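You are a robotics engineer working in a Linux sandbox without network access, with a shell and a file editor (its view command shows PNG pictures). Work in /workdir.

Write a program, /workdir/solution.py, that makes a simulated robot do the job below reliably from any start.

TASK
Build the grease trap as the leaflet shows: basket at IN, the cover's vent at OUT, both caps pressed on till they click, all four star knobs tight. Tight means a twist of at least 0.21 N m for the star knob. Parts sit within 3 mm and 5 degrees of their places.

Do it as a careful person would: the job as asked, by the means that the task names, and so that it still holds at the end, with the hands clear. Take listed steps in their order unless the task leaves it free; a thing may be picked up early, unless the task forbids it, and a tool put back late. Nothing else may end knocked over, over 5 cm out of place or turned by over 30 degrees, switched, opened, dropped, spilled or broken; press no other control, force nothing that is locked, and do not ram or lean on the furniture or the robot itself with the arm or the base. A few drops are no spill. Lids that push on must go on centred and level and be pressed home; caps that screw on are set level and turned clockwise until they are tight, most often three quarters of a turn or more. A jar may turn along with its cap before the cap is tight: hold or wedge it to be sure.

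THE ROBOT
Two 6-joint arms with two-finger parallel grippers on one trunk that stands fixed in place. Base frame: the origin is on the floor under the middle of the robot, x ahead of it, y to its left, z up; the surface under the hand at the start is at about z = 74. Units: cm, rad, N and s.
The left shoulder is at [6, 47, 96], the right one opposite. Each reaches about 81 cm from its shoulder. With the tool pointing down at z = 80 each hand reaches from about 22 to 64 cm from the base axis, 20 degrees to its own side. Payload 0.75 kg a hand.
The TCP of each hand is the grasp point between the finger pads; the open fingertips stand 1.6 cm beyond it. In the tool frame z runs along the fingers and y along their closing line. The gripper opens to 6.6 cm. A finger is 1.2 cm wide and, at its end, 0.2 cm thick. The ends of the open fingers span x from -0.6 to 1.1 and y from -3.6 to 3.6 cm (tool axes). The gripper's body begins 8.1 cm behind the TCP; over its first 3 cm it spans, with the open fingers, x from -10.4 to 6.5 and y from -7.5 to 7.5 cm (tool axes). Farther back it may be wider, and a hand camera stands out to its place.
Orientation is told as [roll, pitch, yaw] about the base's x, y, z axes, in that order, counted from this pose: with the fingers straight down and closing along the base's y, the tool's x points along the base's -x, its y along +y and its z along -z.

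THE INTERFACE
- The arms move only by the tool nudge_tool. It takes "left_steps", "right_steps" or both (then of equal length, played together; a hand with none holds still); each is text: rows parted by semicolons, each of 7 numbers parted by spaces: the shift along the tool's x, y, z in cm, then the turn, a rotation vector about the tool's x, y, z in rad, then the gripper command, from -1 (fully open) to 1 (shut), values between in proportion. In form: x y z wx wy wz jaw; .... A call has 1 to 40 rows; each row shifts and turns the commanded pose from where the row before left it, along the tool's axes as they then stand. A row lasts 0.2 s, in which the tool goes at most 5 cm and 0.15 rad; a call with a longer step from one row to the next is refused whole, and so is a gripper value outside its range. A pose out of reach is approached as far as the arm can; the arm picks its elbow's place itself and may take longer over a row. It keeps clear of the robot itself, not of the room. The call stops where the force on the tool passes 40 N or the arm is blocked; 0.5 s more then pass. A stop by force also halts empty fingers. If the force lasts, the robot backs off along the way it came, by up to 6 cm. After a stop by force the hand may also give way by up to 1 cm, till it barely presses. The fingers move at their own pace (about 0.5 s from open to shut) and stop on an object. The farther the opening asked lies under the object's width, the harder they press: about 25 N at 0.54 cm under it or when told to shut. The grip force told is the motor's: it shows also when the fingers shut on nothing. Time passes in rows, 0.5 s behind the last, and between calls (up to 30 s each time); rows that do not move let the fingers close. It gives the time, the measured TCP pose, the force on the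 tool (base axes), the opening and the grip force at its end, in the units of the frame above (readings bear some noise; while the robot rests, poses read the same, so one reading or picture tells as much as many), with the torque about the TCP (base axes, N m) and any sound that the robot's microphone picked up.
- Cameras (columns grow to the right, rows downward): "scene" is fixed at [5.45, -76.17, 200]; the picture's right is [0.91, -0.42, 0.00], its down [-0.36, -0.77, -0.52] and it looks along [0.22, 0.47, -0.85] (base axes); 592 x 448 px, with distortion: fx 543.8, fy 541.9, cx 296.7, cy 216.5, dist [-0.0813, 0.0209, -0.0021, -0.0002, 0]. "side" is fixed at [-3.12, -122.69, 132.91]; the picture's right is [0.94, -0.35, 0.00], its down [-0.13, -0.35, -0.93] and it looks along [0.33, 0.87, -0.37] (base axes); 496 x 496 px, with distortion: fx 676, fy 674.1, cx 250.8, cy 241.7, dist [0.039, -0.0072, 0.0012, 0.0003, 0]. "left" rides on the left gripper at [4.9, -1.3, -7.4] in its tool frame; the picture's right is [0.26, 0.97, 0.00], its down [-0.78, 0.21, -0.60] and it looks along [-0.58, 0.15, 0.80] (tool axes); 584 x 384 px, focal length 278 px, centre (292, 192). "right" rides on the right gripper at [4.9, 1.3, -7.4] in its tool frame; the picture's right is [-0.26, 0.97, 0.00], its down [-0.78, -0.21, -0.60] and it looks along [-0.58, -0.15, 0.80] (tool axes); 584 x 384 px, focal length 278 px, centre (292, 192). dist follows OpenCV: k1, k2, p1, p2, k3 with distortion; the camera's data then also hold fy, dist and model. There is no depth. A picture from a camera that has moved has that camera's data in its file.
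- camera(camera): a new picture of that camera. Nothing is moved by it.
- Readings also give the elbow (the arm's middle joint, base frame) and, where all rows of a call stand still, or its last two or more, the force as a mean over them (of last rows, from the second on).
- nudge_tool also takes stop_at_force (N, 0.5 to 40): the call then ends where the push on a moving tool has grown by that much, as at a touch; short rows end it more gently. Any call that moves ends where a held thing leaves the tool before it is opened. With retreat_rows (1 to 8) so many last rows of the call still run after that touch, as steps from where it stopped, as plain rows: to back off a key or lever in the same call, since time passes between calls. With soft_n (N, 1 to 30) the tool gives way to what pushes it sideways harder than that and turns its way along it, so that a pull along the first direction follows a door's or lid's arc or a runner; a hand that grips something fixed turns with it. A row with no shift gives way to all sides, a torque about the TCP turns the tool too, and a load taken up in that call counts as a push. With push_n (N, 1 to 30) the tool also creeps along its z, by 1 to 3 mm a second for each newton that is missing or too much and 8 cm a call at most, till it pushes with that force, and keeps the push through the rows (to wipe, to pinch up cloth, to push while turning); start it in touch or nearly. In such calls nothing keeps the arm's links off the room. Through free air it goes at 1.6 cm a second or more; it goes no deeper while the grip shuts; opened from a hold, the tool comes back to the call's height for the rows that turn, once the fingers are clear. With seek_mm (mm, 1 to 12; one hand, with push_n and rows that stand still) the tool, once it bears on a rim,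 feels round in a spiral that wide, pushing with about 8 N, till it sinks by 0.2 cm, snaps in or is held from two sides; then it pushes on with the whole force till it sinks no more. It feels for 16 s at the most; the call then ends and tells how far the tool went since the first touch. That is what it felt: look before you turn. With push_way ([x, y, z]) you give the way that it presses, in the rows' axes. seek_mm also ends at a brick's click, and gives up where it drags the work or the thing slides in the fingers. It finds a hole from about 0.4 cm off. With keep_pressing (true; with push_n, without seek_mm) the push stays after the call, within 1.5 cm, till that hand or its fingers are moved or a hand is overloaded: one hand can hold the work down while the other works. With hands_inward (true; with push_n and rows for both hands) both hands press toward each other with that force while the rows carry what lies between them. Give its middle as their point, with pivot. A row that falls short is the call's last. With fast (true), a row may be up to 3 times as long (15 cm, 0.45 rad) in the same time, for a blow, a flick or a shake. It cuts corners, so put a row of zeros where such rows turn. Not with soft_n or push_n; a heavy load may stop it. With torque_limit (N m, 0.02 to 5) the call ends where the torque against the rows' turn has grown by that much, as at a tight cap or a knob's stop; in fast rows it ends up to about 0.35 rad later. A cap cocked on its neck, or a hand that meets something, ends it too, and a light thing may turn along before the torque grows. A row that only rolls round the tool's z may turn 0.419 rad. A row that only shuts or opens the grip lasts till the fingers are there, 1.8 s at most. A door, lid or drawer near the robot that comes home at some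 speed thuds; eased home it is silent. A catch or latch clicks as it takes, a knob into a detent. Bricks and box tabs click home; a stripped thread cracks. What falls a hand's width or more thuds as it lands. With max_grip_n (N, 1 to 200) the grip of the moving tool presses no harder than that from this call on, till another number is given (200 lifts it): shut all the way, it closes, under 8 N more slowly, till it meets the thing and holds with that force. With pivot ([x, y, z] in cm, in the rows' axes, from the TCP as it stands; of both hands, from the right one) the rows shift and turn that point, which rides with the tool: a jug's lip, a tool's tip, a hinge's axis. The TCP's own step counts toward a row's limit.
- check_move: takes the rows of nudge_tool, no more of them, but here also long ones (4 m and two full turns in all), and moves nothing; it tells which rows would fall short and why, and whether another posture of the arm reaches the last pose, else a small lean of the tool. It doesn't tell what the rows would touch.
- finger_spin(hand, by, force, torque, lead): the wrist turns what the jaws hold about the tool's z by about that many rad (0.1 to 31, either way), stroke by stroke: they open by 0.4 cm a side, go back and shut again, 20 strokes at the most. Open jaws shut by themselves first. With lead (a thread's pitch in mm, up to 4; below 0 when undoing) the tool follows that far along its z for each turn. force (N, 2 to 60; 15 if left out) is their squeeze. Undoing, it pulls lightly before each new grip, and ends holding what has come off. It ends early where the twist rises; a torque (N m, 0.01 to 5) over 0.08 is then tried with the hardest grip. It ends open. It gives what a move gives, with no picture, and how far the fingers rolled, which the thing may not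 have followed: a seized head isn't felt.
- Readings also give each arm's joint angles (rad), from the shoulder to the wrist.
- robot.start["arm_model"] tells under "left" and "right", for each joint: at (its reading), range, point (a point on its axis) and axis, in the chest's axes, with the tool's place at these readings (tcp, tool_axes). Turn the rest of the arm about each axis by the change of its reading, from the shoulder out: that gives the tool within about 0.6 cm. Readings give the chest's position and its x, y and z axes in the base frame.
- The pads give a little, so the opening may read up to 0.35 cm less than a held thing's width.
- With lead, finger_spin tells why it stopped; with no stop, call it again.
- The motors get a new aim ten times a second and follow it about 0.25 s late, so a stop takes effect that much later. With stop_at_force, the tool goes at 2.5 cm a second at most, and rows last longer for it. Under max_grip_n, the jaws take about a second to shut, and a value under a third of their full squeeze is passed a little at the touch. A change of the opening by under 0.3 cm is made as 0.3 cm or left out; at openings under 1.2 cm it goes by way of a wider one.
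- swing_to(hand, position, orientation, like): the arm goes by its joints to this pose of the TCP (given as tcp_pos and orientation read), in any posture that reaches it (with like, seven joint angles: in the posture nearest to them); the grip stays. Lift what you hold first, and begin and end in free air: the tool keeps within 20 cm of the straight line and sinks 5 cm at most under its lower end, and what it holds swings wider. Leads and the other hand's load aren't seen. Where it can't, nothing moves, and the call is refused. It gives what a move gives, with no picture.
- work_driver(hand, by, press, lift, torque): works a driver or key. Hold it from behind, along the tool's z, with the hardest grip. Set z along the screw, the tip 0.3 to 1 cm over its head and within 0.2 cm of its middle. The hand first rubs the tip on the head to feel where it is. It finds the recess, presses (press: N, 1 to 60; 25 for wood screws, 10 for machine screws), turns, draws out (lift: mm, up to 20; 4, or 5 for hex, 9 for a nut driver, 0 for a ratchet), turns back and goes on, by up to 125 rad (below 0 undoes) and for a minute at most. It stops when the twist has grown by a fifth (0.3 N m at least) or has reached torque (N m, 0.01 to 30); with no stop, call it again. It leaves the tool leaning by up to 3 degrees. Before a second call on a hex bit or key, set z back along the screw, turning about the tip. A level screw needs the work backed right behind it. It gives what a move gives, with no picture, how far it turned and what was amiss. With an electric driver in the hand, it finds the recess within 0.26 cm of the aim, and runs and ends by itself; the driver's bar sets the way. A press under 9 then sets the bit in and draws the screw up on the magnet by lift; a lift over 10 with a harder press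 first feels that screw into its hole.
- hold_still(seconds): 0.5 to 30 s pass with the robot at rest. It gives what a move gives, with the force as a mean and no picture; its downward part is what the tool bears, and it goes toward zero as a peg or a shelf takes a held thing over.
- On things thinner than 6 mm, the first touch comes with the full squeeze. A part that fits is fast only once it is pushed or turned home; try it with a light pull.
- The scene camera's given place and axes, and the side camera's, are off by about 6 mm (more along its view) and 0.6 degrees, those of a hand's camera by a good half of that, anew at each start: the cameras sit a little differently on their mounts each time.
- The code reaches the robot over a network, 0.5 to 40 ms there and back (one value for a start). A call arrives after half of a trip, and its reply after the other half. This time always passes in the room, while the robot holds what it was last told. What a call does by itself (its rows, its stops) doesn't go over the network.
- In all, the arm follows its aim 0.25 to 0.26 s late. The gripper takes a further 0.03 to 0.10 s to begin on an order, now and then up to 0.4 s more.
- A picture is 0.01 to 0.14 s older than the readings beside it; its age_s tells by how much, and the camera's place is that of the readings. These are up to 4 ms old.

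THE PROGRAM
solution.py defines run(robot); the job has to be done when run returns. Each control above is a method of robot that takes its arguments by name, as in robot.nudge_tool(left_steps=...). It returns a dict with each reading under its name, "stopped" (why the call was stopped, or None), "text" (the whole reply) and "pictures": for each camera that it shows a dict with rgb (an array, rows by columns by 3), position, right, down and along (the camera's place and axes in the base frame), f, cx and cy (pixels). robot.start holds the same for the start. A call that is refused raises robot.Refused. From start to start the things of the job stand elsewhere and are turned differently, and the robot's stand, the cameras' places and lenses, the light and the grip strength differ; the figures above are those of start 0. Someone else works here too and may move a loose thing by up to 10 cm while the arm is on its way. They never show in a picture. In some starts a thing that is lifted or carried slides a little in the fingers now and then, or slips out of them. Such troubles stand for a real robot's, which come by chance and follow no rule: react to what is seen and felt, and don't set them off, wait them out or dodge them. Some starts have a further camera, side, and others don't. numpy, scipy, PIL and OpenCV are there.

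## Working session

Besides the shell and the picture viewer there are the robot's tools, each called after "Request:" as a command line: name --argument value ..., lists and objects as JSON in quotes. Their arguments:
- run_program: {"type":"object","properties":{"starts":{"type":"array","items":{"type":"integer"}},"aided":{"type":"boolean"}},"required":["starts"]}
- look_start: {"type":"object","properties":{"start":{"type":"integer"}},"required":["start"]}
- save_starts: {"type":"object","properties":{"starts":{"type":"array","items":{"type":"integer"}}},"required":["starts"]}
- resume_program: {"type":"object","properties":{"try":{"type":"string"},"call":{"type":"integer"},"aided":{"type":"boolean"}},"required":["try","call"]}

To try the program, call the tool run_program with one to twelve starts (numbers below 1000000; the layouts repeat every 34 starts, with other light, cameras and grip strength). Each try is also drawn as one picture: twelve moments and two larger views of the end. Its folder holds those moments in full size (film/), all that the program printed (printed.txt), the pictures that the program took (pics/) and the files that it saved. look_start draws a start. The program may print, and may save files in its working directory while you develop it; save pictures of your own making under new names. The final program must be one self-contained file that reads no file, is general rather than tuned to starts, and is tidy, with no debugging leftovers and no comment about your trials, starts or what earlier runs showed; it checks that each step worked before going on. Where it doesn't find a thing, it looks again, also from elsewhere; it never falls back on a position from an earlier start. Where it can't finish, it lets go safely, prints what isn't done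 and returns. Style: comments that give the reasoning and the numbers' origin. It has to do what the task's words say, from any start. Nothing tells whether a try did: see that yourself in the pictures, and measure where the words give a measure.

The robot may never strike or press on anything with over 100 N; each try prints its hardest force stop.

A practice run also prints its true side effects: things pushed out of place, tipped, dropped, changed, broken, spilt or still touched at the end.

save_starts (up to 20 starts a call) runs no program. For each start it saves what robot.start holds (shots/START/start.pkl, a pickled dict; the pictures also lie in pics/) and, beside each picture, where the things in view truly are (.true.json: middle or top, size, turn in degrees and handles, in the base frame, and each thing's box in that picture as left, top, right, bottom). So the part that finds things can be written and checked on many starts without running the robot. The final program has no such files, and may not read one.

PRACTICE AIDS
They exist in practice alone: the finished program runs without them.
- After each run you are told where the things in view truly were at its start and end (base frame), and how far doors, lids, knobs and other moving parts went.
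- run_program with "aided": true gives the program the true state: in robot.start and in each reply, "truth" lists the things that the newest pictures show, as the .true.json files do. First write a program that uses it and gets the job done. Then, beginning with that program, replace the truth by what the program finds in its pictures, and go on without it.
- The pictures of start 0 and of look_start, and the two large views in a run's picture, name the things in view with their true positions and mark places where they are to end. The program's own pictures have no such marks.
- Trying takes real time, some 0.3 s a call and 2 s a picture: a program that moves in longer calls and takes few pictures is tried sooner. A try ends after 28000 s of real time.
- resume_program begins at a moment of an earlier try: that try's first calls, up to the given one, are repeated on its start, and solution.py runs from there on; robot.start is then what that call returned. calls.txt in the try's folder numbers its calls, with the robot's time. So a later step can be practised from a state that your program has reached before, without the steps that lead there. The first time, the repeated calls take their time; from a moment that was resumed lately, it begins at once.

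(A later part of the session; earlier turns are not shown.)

View /workdir/tmp/a.png

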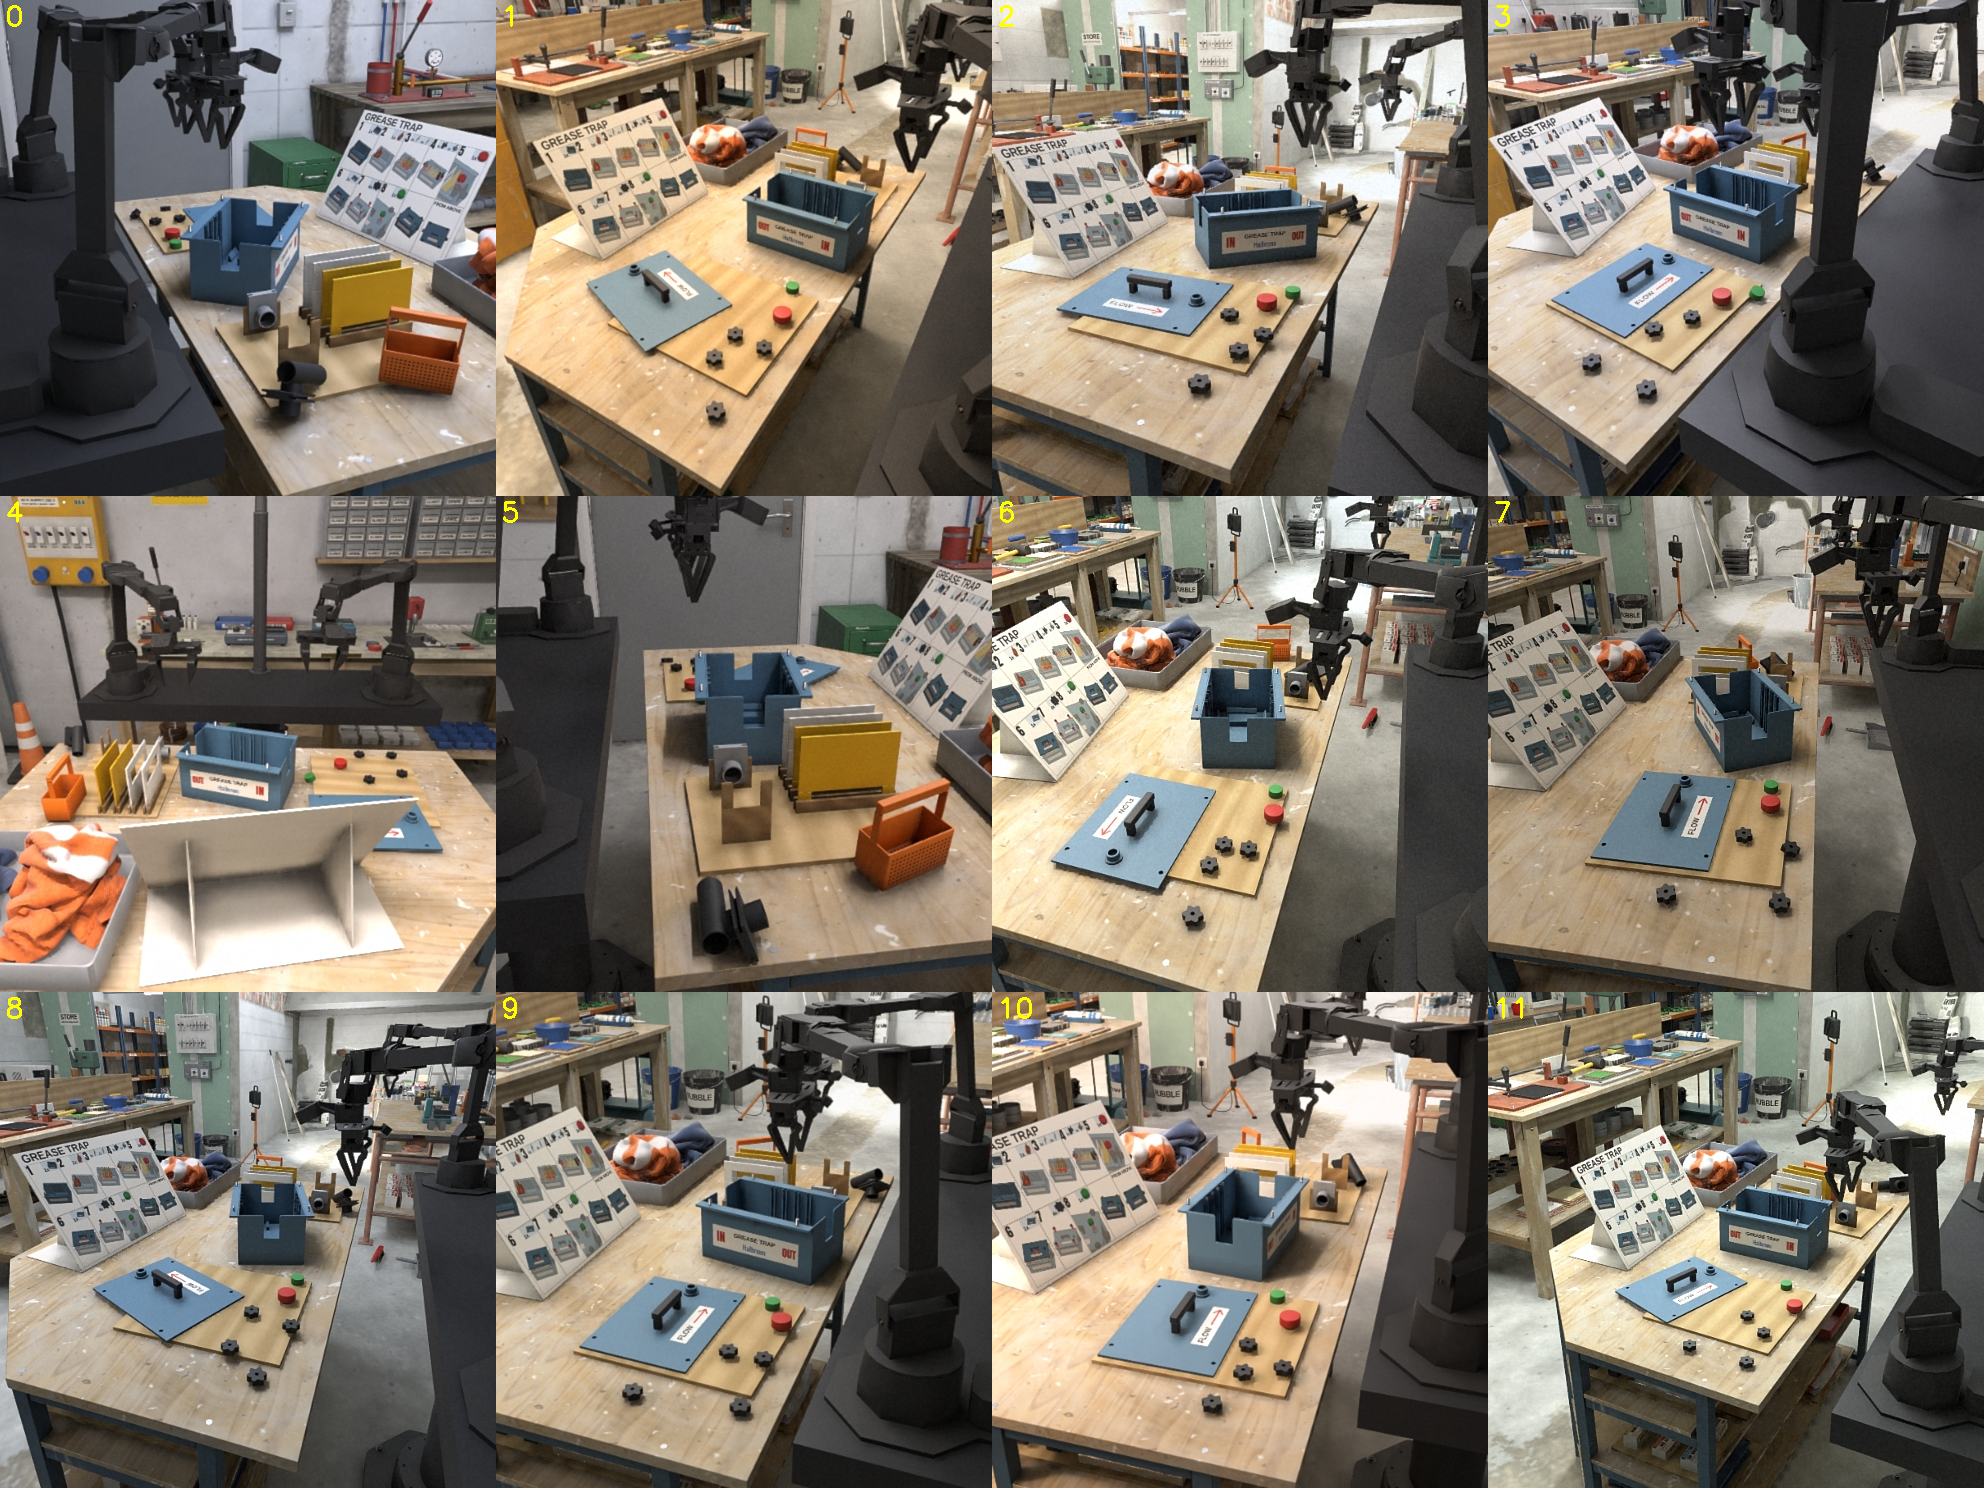

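```bash
cd /workdir; cat > solution.py <<'E'
import numpy as np, os, sys, time, pickle
from scipy.spatial.transform import Rotation as Rot
R0=np.diag([-1.,1,-1])
def pose(r,h):
    T=np.eye(4); T[:3,:3]=Rot.from_euler('xyz',r[h+'_orientation']).as_matrix()@R0; T[:3,3]=r[h+'_tcp_pos']; return T
def rows(A,B,jaw,step=3.0,turn=0.12):
    rv=Rot.from_matrix(A[:3,:3].T@B[:3,:3]).as_rotvec()
    n=max(1,int(np.ceil(max(np.linalg.norm(B[:3,3]-A[:3,3])/step,np.linalg.norm(rv)/turn))))
    out=[];R=A[:3,:3]
    for i in range(n):
        d=R.T@(B[:3,3]-A[:3,3])/n
        out.append(' '.join('%.4f'%v for v in [*d,*(rv/n),jaw])); R=R@Rot.from_rotvec(rv/n).as_matrix()
    return ';'.join(out)
def mk(p,rpy):
    T=np.eye(4); T[:3,:3]=Rot.from_euler('xyz',rpy).as_matrix()@R0; T[:3,3]=p; return T
def run(robot):
    print(os.getcwd(), os.listdir('.'), os.path.exists('/workdir/tmp'), os.cpu_count(), sys.version)
    print([a for a in dir(robot) if not a.startswith('_')])
    r=robot.start
    cmd={h:pose(r,h) for h in('left','right')}
    def go(h,T,jaw=-1):
        t=time.time()
        r=robot.nudge_tool(**{h+'_steps':rows(cmd[h],T,jaw)})
        cmd[h]=T
        P=pose(r,h)
        print('go',h,'%.1fs'%(time.time()-t),r['clock'],r['stopped'],np.round(P[:3,3]-T[:3,3],2),np.round(np.degrees(Rot.from_matrix(P[:3,:3]@T[:3,:3].T).as_rotvec()),2),r[h+'_ft_force'],list(r['pictures']))
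        return r
    r=go('left',mk([50,20,110],[0,-0.3,0]))
    print(r['text']); print(list(r))
    t=time.time(); p=robot.camera(camera='left'); print(time.time()-t, p['text'], list(p))
    for i in range(3): r=go('left',cmd['left'])
    r=go('left',mk([66,20,100],[0,-0.6,0])); robot.camera(camera='left'); robot.camera(camera='scene')
    r=go('left',mk([68,10,100],[0,-0.6,0]),1); robot.camera(camera='left'); robot.camera(camera='side')
    print(robot.check_move(left_steps='0 0 30 0 0 0 1')['text'])
E
```

```text
(no output)
```

Request:
run_program --starts '[0]' --aided true

```text
start 0: the program ran to its end; ended at 8 s after 12 calls; force stops 0; side effects: none; picture: runs/004_start0/film.png
truly, at the start (base frame, cm): grease trap tank middle [42.5, -2.2, 81.2], turned -126.0 degrees; strainer basket middle [53.1, -48.1, 80.6], turned -124.0 degrees; weir plate middle [52.5, -23.4, 80.9], turned -90.0 degrees; scum plate middle [52.5, -30.6, 80.9], turned -90.0 degrees; weir plate middle [52.5, -27.0, 80.9], turned -90.0 degrees; scum plate middle [52.5, -34.2, 80.9], turned -90.0 degrees; inlet pipe middle [36.0, -25.9, 79.2], turned -90.0 degrees; outlet tee middle [33.2, -47.0, 77.1], turned -124.0 degrees; grease trap cover middle [50.5, 30.0, 76.8], turned -90.0 degrees; rodding cap middle [32.8, 23.4, 75.9], turned -33.0 degrees; star knob middle [36.5, 44.9, 74.9], turned 75.0 degrees; star knob middle [28.2, 43.0, 75.1], turned 156.0 degrees; star knob middle [37.5, 34.4, 75.6], turned 180.0 degrees; star knob middle [31.3, 34.4, 75.6], turned 180.0 degrees; vent cap middle [32.1, 17.9, 75.6], turned 170.0 degrees; lid board middle [45.0, 30.0, 74.4], turned -90.0 degrees
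truly, at the end (base frame, cm): grease trap tank middle [42.5, -2.2, 81.2], turned -126.0 degrees; strainer basket middle [53.1, -48.1, 80.6], turned -124.0 degrees; weir plate middle [52.5, -23.4, 80.9], turned -90.0 degrees; scum plate middle [52.5, -30.6, 80.9], turned -90.0 degrees; weir plate middle [52.5, -27.0, 80.9], turned -90.0 degrees; scum plate middle [52.5, -34.2, 80.9], turned -90.0 degrees; inlet pipe middle [36.0, -25.9, 79.2], turned -90.0 degrees; outlet tee middle [33.2, -47.0, 77.1], turned -124.0 degrees; grease trap cover middle [50.5, 30.0, 76.8], turned -90.0 degrees; rodding cap middle [32.8, 23.4, 75.9], turned -33.0 degrees; star knob middle [36.5, 44.9, 74.9], turned 75.0 degrees; star knob middle [28.2, 43.0, 75.1], turned 156.0 degrees; star knob middle [37.5, 34.4, 75.6], turned 180.0 degrees; star knob middle [31.3, 34.4, 75.6], turned 180.0 degrees; vent cap middle [32.1, 17.9, 75.6], turned 170.0 degrees; trap leaflet middle [86.4, 9.4, 87.3], turned -77.0 degrees
/workdir/runs/004_start0 ['.link', 'solution.py', 'printed.txt', 'pics'] True 2 3.13.15 (main, Aug  5 2026, 12:25:43) [GCC 15.3.0]
['Refused', 'start']
go left 0.5s 2.0 None [-0.36  0.1  -0.13] [-0.28  0.69  0.32] [-8.8, 5.2, -5.3] []
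clock: 2.0
left_tcp_pos: [49.64, 20.1, 109.87]
left_orientation: [-0.005, -0.288, 0.007]
left_ft_force: [-8.8, 5.2, -5.3]
left_torque: [-0.02, 0.04, 0.1]
left_opening: 6.6
left_gripper_force: 0.1
left_joint angles: [0.616, 0.417, 0.0, 0.885, -0.161, 1.602, 0.597]
left_elbow: [20.39, 36.8, 121.0]
right_tcp_pos: [30.98, -17.15, 108.27]
right_orientation: [-0.021, 0.012, 0.003]
right_ft_force: [-0.5, -0.8, -1.7]
right_torque: [0.07, -0.03, 0.03]
right_opening: 6.6
right_gripper_force: 0.1
right_joint angles: [0.876, 0.122, 0.0, 1.342, -0.003, 1.702, 0.871]
right_elbow: [12.09, -39.61, 124.98]
left joints allow a turn about the tool's z of: [3.491, -2.443]
chest position: [0.01, -0.01, 95.99]
chest axes: [[1.0, 0.0, 0.0], [0.0, 1.0, 0.0], [0.0, 0.0, 1.0]]
['stopped', 'text', 'clock', 'left_tcp_pos', 'left_orientation', 'left_ft_force', 'left_torque', 'left_opening', 'left_gripper_force', 'left_joint angles', 'left_elbow', 'right_tcp_pos', 'right_orientation', 'right_ft_force', 'right_torque', 'right_opening', 'right_gripper_force', 'right_joint angles', 'right_elbow', "left joints allow a turn about the tool's z of", 'chest position', 'chest axes', 'truth', 'pictures']
0.6583518981933594 taken ['stopped', 'text', 'taken', 'truth', 'pictures']
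go left 0.2s 2.7 None [-0.27  0.07 -0.14] [-0.28  0.57  0.26] [-8.5, 6.1, -5.0] []
go left 0.2s 3.5 None [-0.26  0.07 -0.13] [-0.28  0.46  0.26] [-7.6, 5.1, -5.2] []
go left 0.2s 4.2 None [-0.25  0.06 -0.12] [-0.28  0.46  0.26] [-8.0, 5.7, -4.6] []
go left 0.5s 6.2 None [-0.43 -0.23 -0.16] [-0.67  1.09  0.07] [-8.6, 4.4, -1.0] []
go left 0.4s 7.5 None [-1.71  8.23 -0.16] [-0.43  0.69  0.23] [-6.2, 3.2, -0.4] []
left hand would fall short: row 1 (row 1: the arm is stretched; short by 28.8 cm and 0.0 rad; no clear posture reaches the last pose from here)
```

```bash
cd /workdir; ls runs/004_start0 runs/004_start0/*/; cat runs/004_start0/calls.txt | cut -c1-150; cat > tmp/mt.py <<'E'
import sys,cv2,numpy as np
# usage: mt.py scale cols files...
sc=float(sys.argv[1]); c=int(sys.argv[2]); ims=[]
for f in sys.argv[3:]:
    im=cv2.imread(f); im=cv2.resize(im,None,fx=sc,fy=sc,interpolation=cv2.INTER_CUBIC if sc>1 else cv2.INTER_AREA)
    cv2.putText(im,f.split('/')[-1][:-4],(3,14),0,0.5,(0,255,255),1); ims.append(im)
H=max(i.shape[0] for i in ims); W=max(i.shape[1] for i in ims)
o=np.zeros((H*((len(ims)+c-1)//c),W*c,3),np.uint8)
for k,i in enumerate(ims): o[k//c*H:k//c*H+i.shape[0],k%c*W:k%c*W+i.shape[1]]=i
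cv2.imwrite('/workdir/tmp/a.png',o)
E
python3 tmp/mt.py 1.5 2 runs/004_start0/pics/00[1-9]*.png runs/004_start0/pics/01*.png
```

```text
runs/004_start0:
calls.txt
film
film.png
pics
printed.txt
solution.py

runs/004_start0/film/:
00_0s.png
01_0s.png
02_6s.png
03_6s.png
04_6s.png
05_6s.png
06_6s.png
07_6s.png
08_6s.png
09_6s.png
10_8s.png
11_8s.png

runs/004_start0/pics/:
000_left.json
000_left.png
000_right.json
000_right.png
000_scene.json
000_scene.png
000_side.json
000_side.png
002_left.json
002_left.png
008_left.json
008_left.png
009_scene.json
009_scene.png
011_left.json
011_left.png
012_side.json
012_side.png
1 2.0 s nudge_tool
2 2.0 s camera
3 2.7 s nudge_tool
4 3.5 s nudge_tool
5 4.2 s nudge_tool
6 6.2 s nudge_tool
7 6.2 s camera
8 6.3 s camera
9 7.5 s nudge_tool
10 7.6 s camera
11 7.6 s camera
12 7.6 s check_move
```

View /workdir/tmp/a.png

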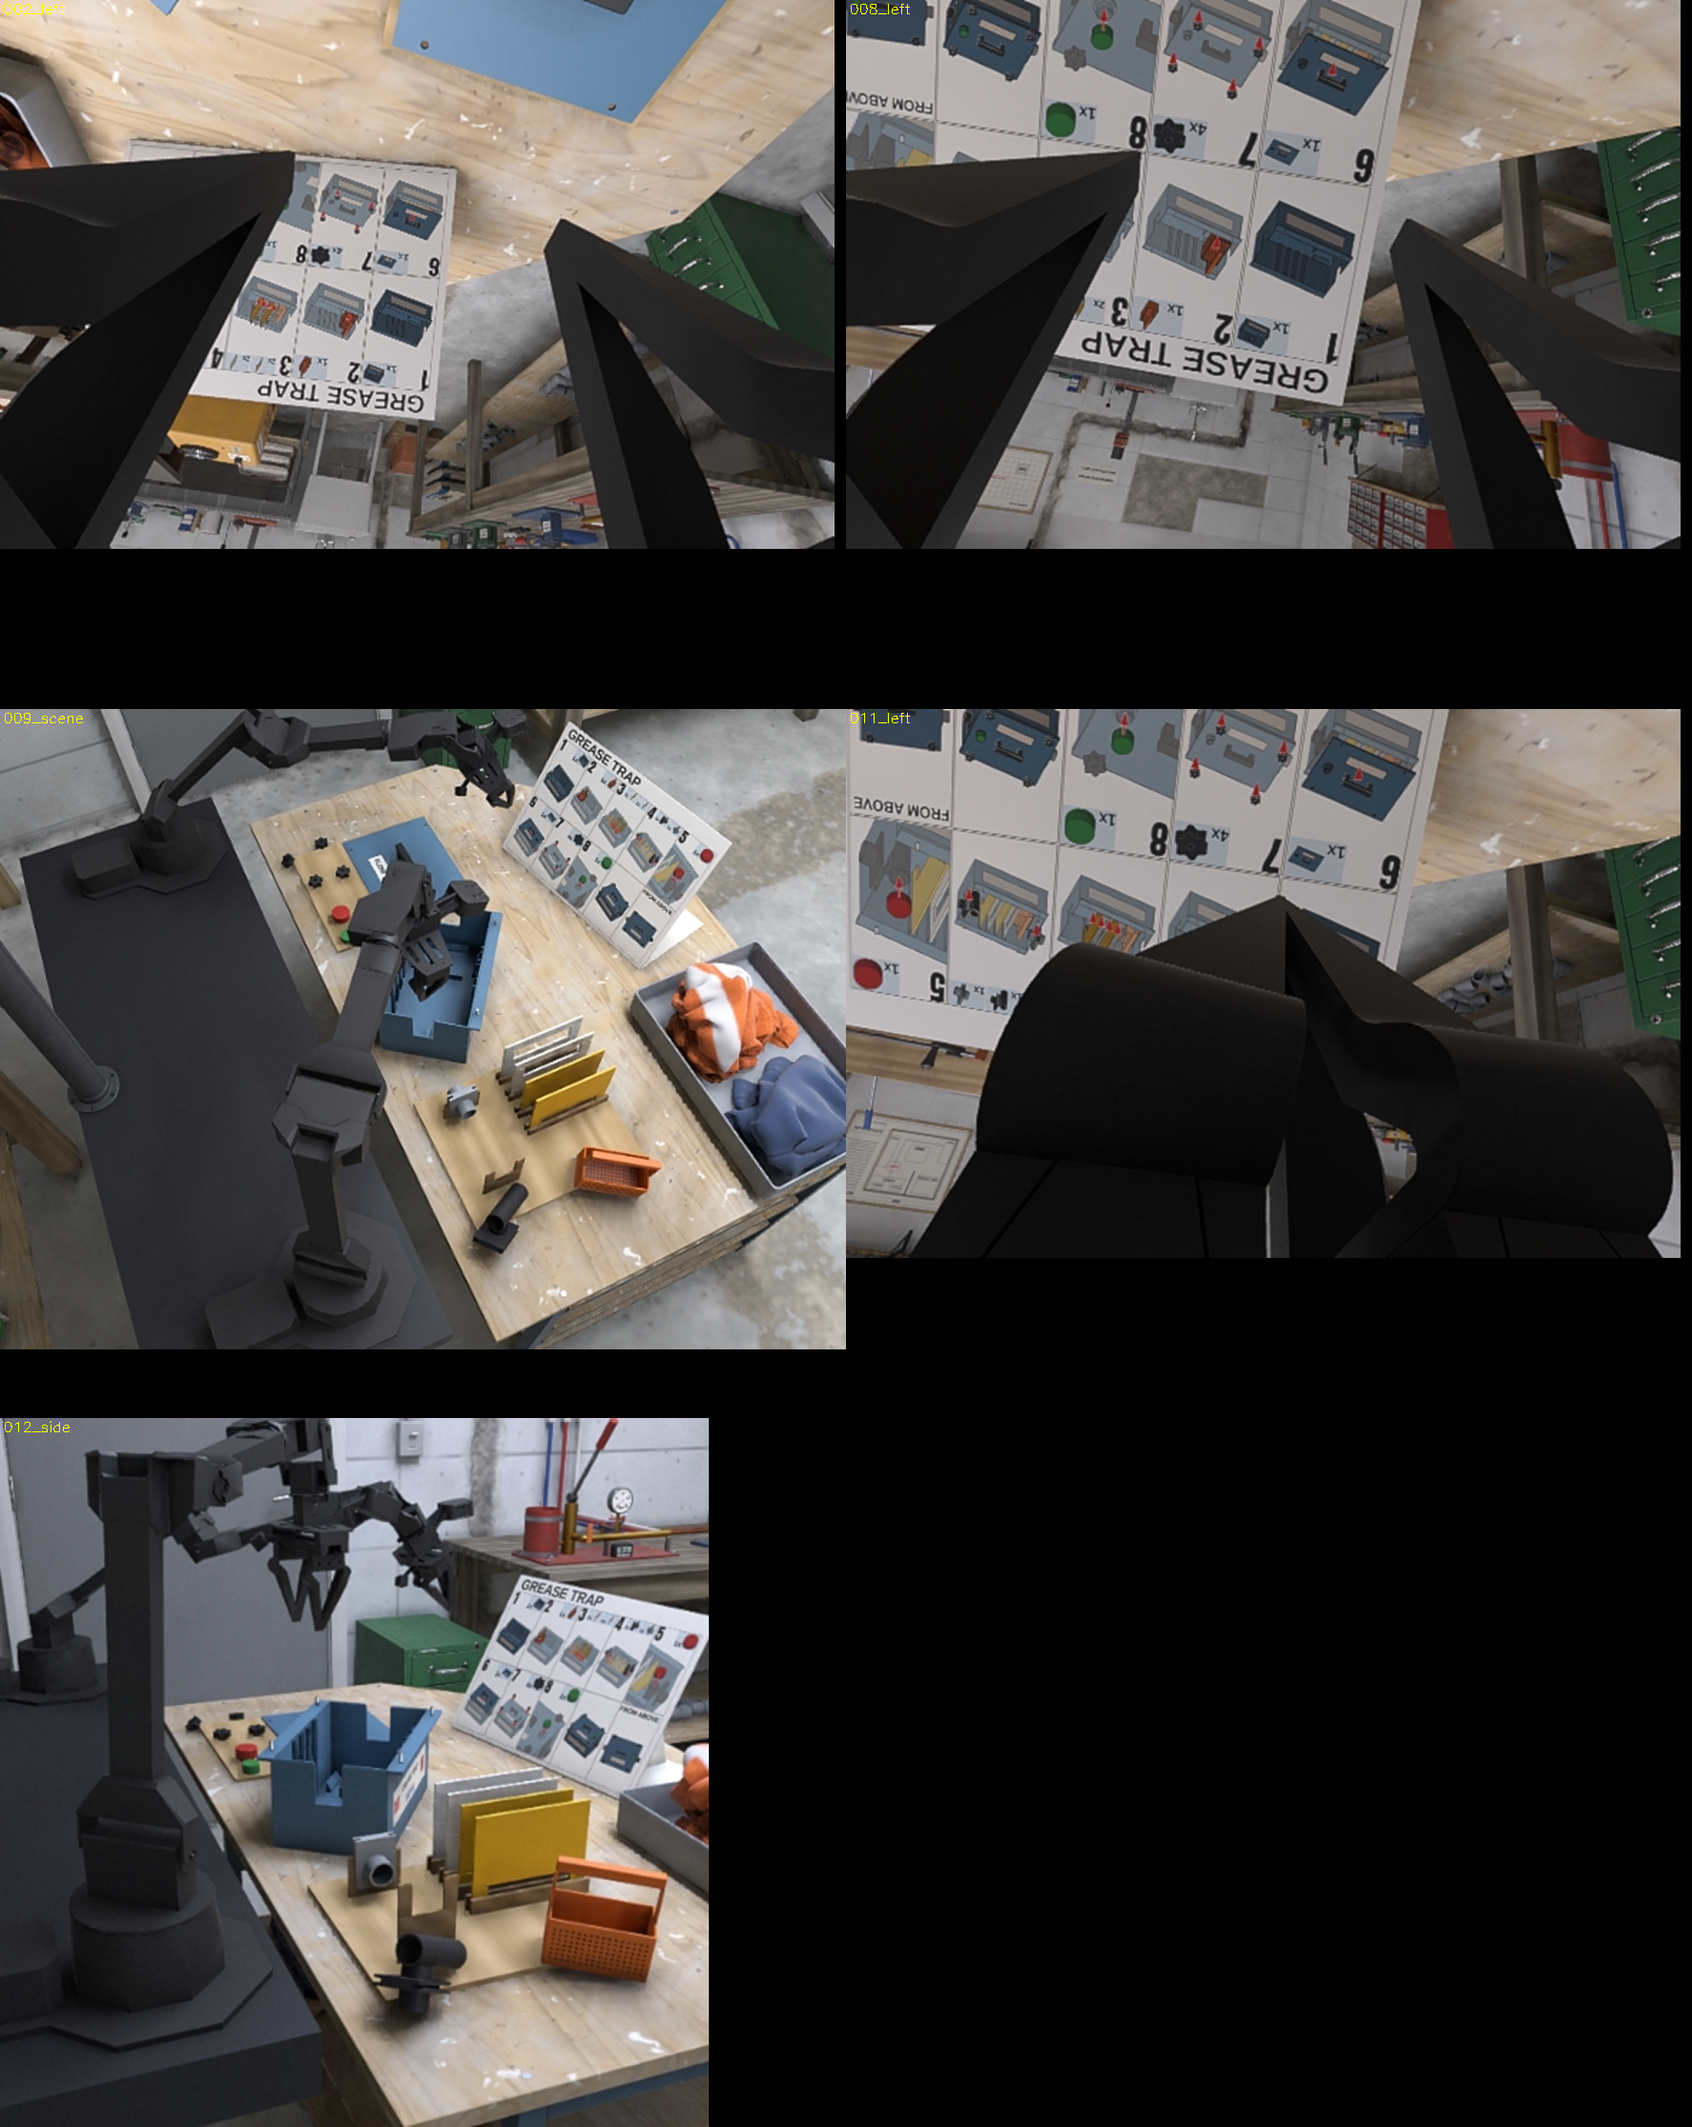

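```bash
mkdir -p /workdir/dev && cd /workdir/dev && cat > base.py <<'E'
import numpy as np, os, sys, time, pickle, cv2
from scipy.spatial.transform import Rotation as Rot
np.set_printoptions(precision=2,suppress=True,linewidth=160)
R0=np.diag([-1.,1,-1])
SIDE={'left':-1,'right':1}
def rv(v): return Rot.from_rotvec(v).as_matrix()
def rx(a): return rv([a,0,0])
def ry(a): return rv([0,a,0])
def rz(a): return rv([0,0,a])
def logR(R): return Rot.from_matrix(R).as_rotvec()
def frame(R=np.eye(3),p=(0,0,0)):
    T=np.eye(4); T[:3,:3]=R; T[:3,3]=p; return T
def inv(T): return frame(T[:3,:3].T,-T[:3,:3].T@T[:3,3])
def unit(v): v=np.asarray(v,float); return v/np.linalg.norm(v)
def pose(r,h): return frame(Rot.from_euler('xyz',r[h+'_orientation']).as_matrix()@R0,r[h+'_tcp_pos'])
def mk(p,rpy): return frame(Rot.from_euler('xyz',rpy).as_matrix()@R0,p)
L1,L2,L3,OFF=30.58,30.0,20.0,0.1958
def fk(h,q):
    s=SIDE[h]; A=rz(s*q[0]); e=np.array([6,-47*s,96.])+A@ry(q[1]+OFF)@[0,0,L1]
    F=A@ry(q[1]+q[3]); w=e+F@[0,0,L2]; R=F@rz(s*q[4])@ry(q[5])@rz(s*q[6])
    return frame(R,w+R[:,2]*L3)
def ik(h,T):
    s=SIDE[h]; w=T[:3,3]-T[:3,2]*L3-[6,-47*s,96.]
    d=np.linalg.norm(w)
    if d>L1+L2-0.3: return None
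    az=np.arctan2(w[1],w[0]); el=np.arctan2(np.hypot(w[0],w[1]),w[2])
    a=np.arccos((L1**2+d*d-L2**2)/(2*L1*d)); b=np.arccos((L2**2+d*d-L1**2)/(2*L2*d))
    q1=el-a-OFF; q3=el+b-q1
    M=(rz(az)@ry(el+b)).T@T[:3,:3]
    q5=np.arccos(np.clip(M[2,2],-1,1)); q4=np.arctan2(M[1,2],M[0,2]); q6=np.arctan2(M[2,1],-M[2,0])
    return np.array([s*az,q1,0,q3,s*q4,q5,s*q6])
def cam_in_tool(h):
    s=SIDE[h]
    return frame(rz(s*np.radians(15)),(0,0,0))@frame(np.array([[0,1,0],[-0.8,0,-0.6],[-0.6,0,0.8]]).T,(5.07,0,-7.4))
def look(h,eye,at,down):
    """tool pose that puts the camera at eye, looking at 'at', picture's down roughly along 'down'"""
    z=unit(np.array(at,float)-eye); x=unit(np.cross(down,z)); y=np.cross(z,x)
    return frame(np.c_[x,y,z],eye)@inv(cam_in_tool(h))
def path_rows(A,Ts,jaw,step=4.0,turn=0.14):
    out=[]
    for B in Ts:
        w=logR(A[:3,:3].T@B[:3,:3])
        n=max(1,int(np.ceil(max(np.linalg.norm(B[:3,3]-A[:3,3])/step,np.linalg.norm(w)/turn))))
        R=A[:3,:3]
        for i in range(n):
            d=R.T@(B[:3,3]-A[:3,3])/n
            out.append(' '.join('%.4f'%v for v in [*d,*(w/n),jaw])); R=R@rv(w/n)
        A=B
    return out
class Dev:
    def __init__(s,robot):
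        s.robot=robot; s.r=robot.start; s.cmd={h:pose(s.r,h) for h in SIDE}; s.jaw={h:-1 for h in SIDE}; s.log=[]
    def rep(s,h,tag=''):
        r=s.r; P=pose(r,h); T=s.cmd[h]
        print(tag,h,r['clock'],r['stopped'],'at',P[:3,3],'err',P[:3,3]-T[:3,3],np.degrees(logR(P[:3,:3]@T[:3,:3].T)),'F',r[h+'_ft_force'],'M',r[h+'_torque'],'open',r[h+'_opening'],r[h+'_gripper_force'],r.get('sound',''),flush=True)
    def go(s,h,T,jaw=None,step=4.0,**kw):
        if jaw is not None: s.jaw[h]=jaw
        rows=path_rows(s.cmd[h],[T],s.jaw[h],step)
        for i in range(0,len(rows),40):
            s.r=s.robot.nudge_tool(**{h+'_steps':';'.join(rows[i:i+40])},**kw)
        s.cmd[h]=T; s.rep(h,'go')
        if s.r['stopped']: s.cmd[h]=pose(s.r,h)
        return s.r
    def jgo(s,h,T):
        """joint-space move"""
        q0=ik(h,s.cmd[h]); q1=ik(h,T)
        if q1 is None: print('no ik',T[:3,3]); return None
        n=int(np.abs(q1-q0).max()/0.1)+1
        rows=path_rows(s.cmd[h],[fk(h,q0+(q1-q0)*k/n) for k in range(1,n+1)],s.jaw[h])
        for i in range(0,len(rows),40):
            s.r=s.robot.nudge_tool(**{h+'_steps':';'.join(rows[i:i+40])})
        s.cmd[h]=T; s.rep(h,'jgo')
        if s.r['stopped']: s.cmd[h]=pose(s.r,h)
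        return s.r
    def pic(s,c,tag=''):
        p=s.robot.camera(camera=c)
        d=dict(p['pictures'][c]); d.update(cam=c,tag=tag,truth=p.get('truth'),r={k:v for k,v in s.r.items() if k not in('pictures','text')})
        s.log.append(d); return d
    def save(s): pickle.dump(s.log,open('log.pkl','wb'))
E
cd /workdir; python3 - <<'E'
import sys; sys.path.insert(0,'dev')
from base import *
Ms={'left':[],'right':[]}
for k in range(36):
    st=pickle.load(open(f'shots/{k}/start.pkl','rb'))
    for h in SIDE:
        T=pose(st,h); F=fk(h,st[h+'_joint angles'])
        if k<3: print(F[:3,3]-T[:3,3],np.degrees(logR(F[:3,:3].T@T[:3,:3])),ik(h,T)-st[h+'_joint angles'])
        p=st['pictures'][h]; C=frame(np.c_[p['right'],p['down'],p['along']],p['position'])
        Ms[h].append(inv(T)@C)
np.set_printoptions(precision=4)
for h in SIDE: print(np.mean(Ms[h],0),np.std(Ms[h],0).max(), cam_in_tool(h),sep='\n')
E
cat > solution.py <<'E'
import sys; sys.path.insert(0,'/workdir/dev')
from base import *
def run(robot):
    d=Dev(robot)
    c=np.array([86.4,19.4,87.3]); n=np.array([-np.cos(.227),-np.sin(.227),0]); u=np.array([-np.sin(.227),np.cos(.227),0])
    up=unit(-n*0.42+[0,0,0.9]); nn=n*0.9+[0,0,0.42]
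    d.jgo('left',mk([45,30,112],[0,0,0]))
    for row in (4,-5):
      for a in (15,7.5,0,-7.5,-15):
        at=c+u*a+up*row
        for dist in np.arange(17,40,1.):
            eye=at+unit(nn+u*0.3)*dist
            T=look('left',eye,at-up*dist*0.15,-up)
            T=look('left',eye,at-up*dist*0.3,unit(-up+u*0.25))
            q=ik('left',T)
            if q is not None and abs(q[6])<3 and abs(q[4])<3: break
        else: print('none'); continue
        print(dist,q)
        d.jgo('left',T); d.pic('left')
    d.save()
E
```

```text
[-0.06 -0.01 -0.02] [-0.03 -0.08  0.05] [-0.  0.  0. -0. -0.  0. -0.]
[-0.   -0.02 -0.01] [-0.03  0.01  0.09] [ 0.  0.  0. -0.  0.  0.  0.]
[ 0.03  0.03 -0.07] [-0.02 -0.02  0.  ] [ 0.  0.  0. -0. -0.  0.  0.]
[-0.01 -0.02 -0.06] [ 0.02 -0.02  0.02] [ 0. -0.  0. -0.  0.  0.  0.]
[-0.04  0.03 -0.06] [ 0.08 -0.02 -0.11] [-0.  0.  0. -0.  0.  0.  0.]
[ 0.01  0.05 -0.01] [-0.05 -0.07  0.14] [-0.  0.  0. -0.  0.  0.  0.]
[[ 0.2558 -0.7759 -0.5767  4.8641]
 [ 0.9667  0.2054  0.1525 -1.2904]
 [ 0.0001 -0.5966  0.8026 -7.3907]
 [ 0.      0.      0.      1.    ]]
0.051524885273594605
[[ 0.2588 -0.7727 -0.5796  4.8972]
 [ 0.9659  0.2071  0.1553 -1.3122]
 [ 0.     -0.6     0.8    -7.4   ]
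 [ 0.      0.      0.      1.    ]]
[[-0.2563 -0.7758 -0.5766  4.8566]
 [ 0.9666 -0.2057 -0.1529  1.2795]
 [ 0.     -0.5965  0.8026 -7.5554]
 [ 0.      0.      0.      1.    ]]
0.0712436531273899
[[-0.2588 -0.7727 -0.5796  4.8972]
 [ 0.9659 -0.2071 -0.1553  1.3122]
 [ 0.     -0.6     0.8    -7.4   ]
 [ 0.      0.      0.      1.    ]]
```

Request:
run_program --starts '[16]' --aided true

```text
start 16: the program ran to its end; ended at 22 s after 17 calls; force stops 0; side effects: gt tank is still touched; picture: runs/005_start16/film.png
truly, at the start (base frame, cm): grease trap tank middle [44.8, 5.1, 81.2], turned -86.0 degrees; strainer basket middle [59.9, -35.8, 80.7], turned -142.0 degrees; weir plate middle [52.5, -13.4, 80.9], turned -90.0 degrees; scum plate middle [52.5, -20.6, 80.9], turned -90.0 degrees; weir plate middle [52.5, -17.0, 80.9], turned -90.0 degrees; scum plate middle [52.5, -24.2, 80.9], turned -90.0 degrees; inlet pipe middle [36.0, -15.9, 79.2], turned -90.0 degrees; outlet tee middle [28.8, -35.4, 76.8], turned 92.0 degrees; grease trap cover middle [50.5, 40.0, 76.8], turned -90.0 degrees; rodding cap middle [32.5, 35.5, 75.9], turned -180.0 degrees; star knob middle [36.3, 59.4, 74.8], turned -79.0 degrees; star knob middle [29.7, 58.6, 74.8], turned 66.0 degrees; star knob middle [36.6, 47.5, 75.6], turned 176.0 degrees; star knob middle [29.3, 44.1, 75.6], turned -38.0 degrees; vent cap middle [31.5, 28.4, 75.6], turned 179.0 degrees; lid board middle [45.0, 40.0, 74.4], turned -90.0 degrees
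truly, at the end (base frame, cm): grease trap tank middle [42.8, 2.4, 81.2], turned -87.0 degrees; strainer basket middle [59.9, -35.8, 80.7], turned -142.0 degrees; weir plate middle [52.5, -13.4, 80.9], turned -90.0 degrees; scum plate middle [52.5, -20.6, 80.9], turned -90.0 degrees; weir plate middle [52.5, -17.0, 80.9], turned -90.0 degrees; scum plate middle [52.5, -24.2, 80.9], turned -90.0 degrees; inlet pipe middle [36.0, -16.0, 79.2], turned -90.0 degrees; outlet tee middle [28.8, -35.4, 76.8], turned 92.0 degrees; grease trap cover middle [50.5, 40.0, 76.8], turned -90.0 degrees; rodding cap middle [32.5, 35.5, 75.9], turned -180.0 degrees; star knob middle [36.3, 59.4, 74.8], turned -79.0 degrees; star knob middle [29.7, 58.6, 74.8], turned 66.0 degrees; star knob middle [36.6, 47.5, 75.6], turned 176.0 degrees; star knob middle [29.3, 44.1, 75.6], turned -38.0 degrees; vent cap middle [31.5, 28.4, 75.6], turned 179.0 degrees; trap leaflet middle [87.1, 19.4, 87.3], turned -94.0 degrees
jgo left 2.2 None at [ 45.09  30.11 111.9 ] err [ 0.09  0.11 -0.1 ] [ 0.29  0.52 -0.  ] F [-7.1, 4.3, -5.8] M [-0.05, -0.03, -0.04] open 6.59 0.2 
none
17.0 [ 0.29  0.98  0.    1.09 -2.91  0.44 -0.53]
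jgo left 10.1 None at [77.96 27.09 92.78] err [ 0.08 -0.42  0.49] [-0.56 -0.09  0.1 ] F [0.8, 0.0, 2.0] M [-0.12, -0.06, 0.07] open 6.59 0.1 
17.0 [ 0.4   1.17  0.    0.69 -2.39  0.31 -1.04]
jgo left 12.3 None at [79.7  20.18 91.88] err [ 0.13 -0.02 -0.41] [ 0.4   0.75 -0.04] F [-9.4, 2.2, 4.4] M [0.01, -0.08, 0.06] open 6.59 0.1 
21.0 [ 0.52  1.26  0.    0.47 -1.81  0.34 -1.62]
jgo left 13.9 None at [78.52 15.82 93.14] err [ 0.91  2.58 -0.77] [0.23 0.42 0.3 ] F [-7.3, 2.1, 6.7] M [-0.04, 0.04, -0.16] open 6.59 0.1 
28.0 [ 0.66  1.19  0.    0.5  -1.66  0.47 -1.76]
jgo left 15.2 None at [73.89  8.83 94.06] err [ 0.96  2.3  -2.68] [0.91 0.92 0.21] F [9.3, -4.6, -5.3] M [-0.04, 0.06, -0.04] open 6.59 0.0 
none
17.0 [ 0.33  1.06  0.    1.25 -2.93  0.68 -0.48]
jgo left 18.4 None at [74.85 26.75 84.91] err [0.68 0.1  0.78] [-0.47 -1.5  -1.16] F [7.8, -6.3, 4.2] M [0.15, 0.85, 0.42] open 6.59 0.1 
17.0 [ 0.44  1.2   0.    0.92 -2.64  0.55 -0.74]
jgo left 19.8 None at [77.26 23.31 84.7 ] err [1.4  3.97 0.57] [ 1.19 -1.15  1.65] F [-12.0, 7.4, 10.8] M [0.77, 1.1, -0.21] open 6.59 0.0 
19.0 [ 0.55  1.37  0.    0.53 -2.18  0.44 -1.21]
jgo left 20.8 None at [77.45 22.17 84.68] err [ 1.72  9.96 -0.26] [ 0.91 -0.92  1.8 ] F [-10.4, 6.3, 8.3] M [0.55, 0.78, -0.19] open 6.59 0.0 
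25.0 [ 0.68  1.39  0.    0.41 -1.86  0.51 -1.53]
jgo left 22.2 None at [73.68 15.57 84.34] err [ 1.73 10.15 -3.03] [1.02 0.73 2.24] F [12.0, -4.9, -5.8] M [-0.01, 0.08, -0.03] open 6.59 0.0
```

```bash
cd /workdir; ls runs/005_start16/pics/*left.png; python3 tmp/mt.py 1.4 2 $(ls runs/005_start16/pics/*left.png | sed -n '2,5p')
```

```text
runs/005_start16/pics/000_left.png
runs/005_start16/pics/004_left.png
runs/005_start16/pics/006_left.png
runs/005_start16/pics/008_left.png
runs/005_start16/pics/011_left.png
runs/005_start16/pics/013_left.png
runs/005_start16/pics/015_left.png
runs/005_start16/pics/018_left.png
runs/005_start16/pics/020_left.png
```

View /workdir/tmp/a.png

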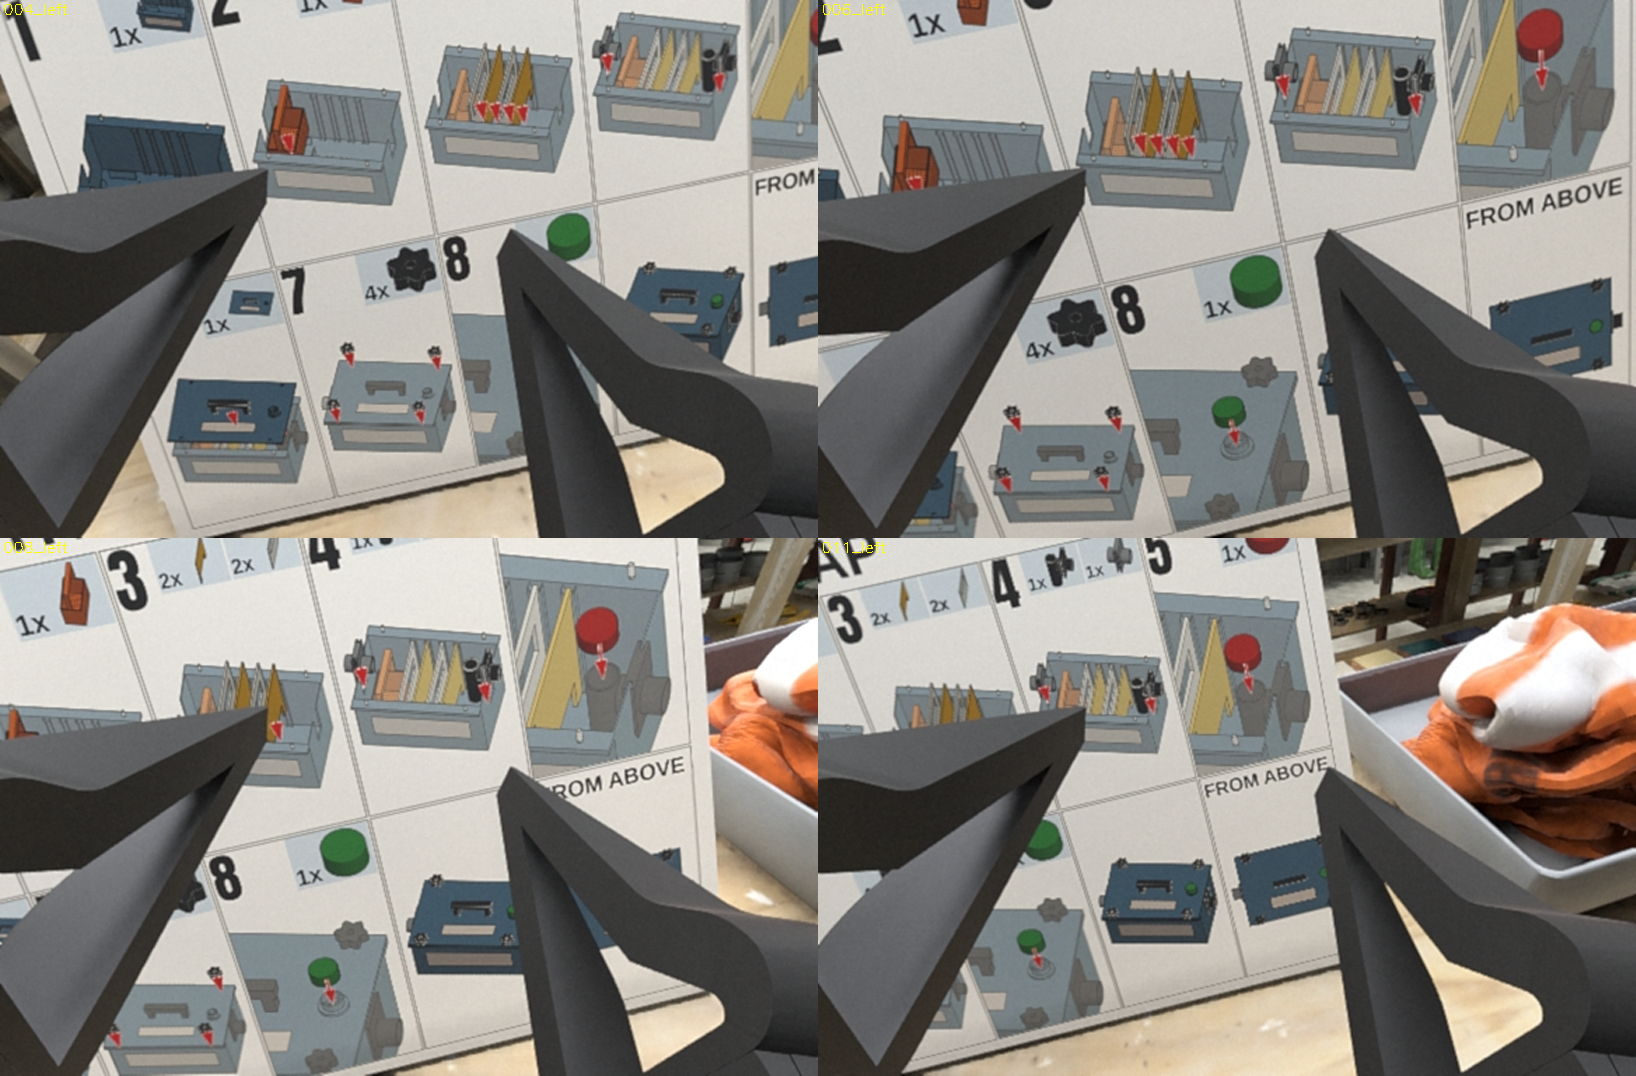

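```bash
cd /workdir; python3 -c "
import cv2,numpy as np
a=cv2.imread('runs/005_start16/pics/006_left.png')[0:170,170:584]
b=cv2.imread('runs/005_start16/pics/004_left.png')[0:170,40:454]
cv2.imwrite('tmp/a.png',cv2.resize(np.vstack([b,a]),None,fx=3.6,fy=3.6,interpolation=cv2.INTER_LANCZOS4))
"
```

```text
(no output)
```

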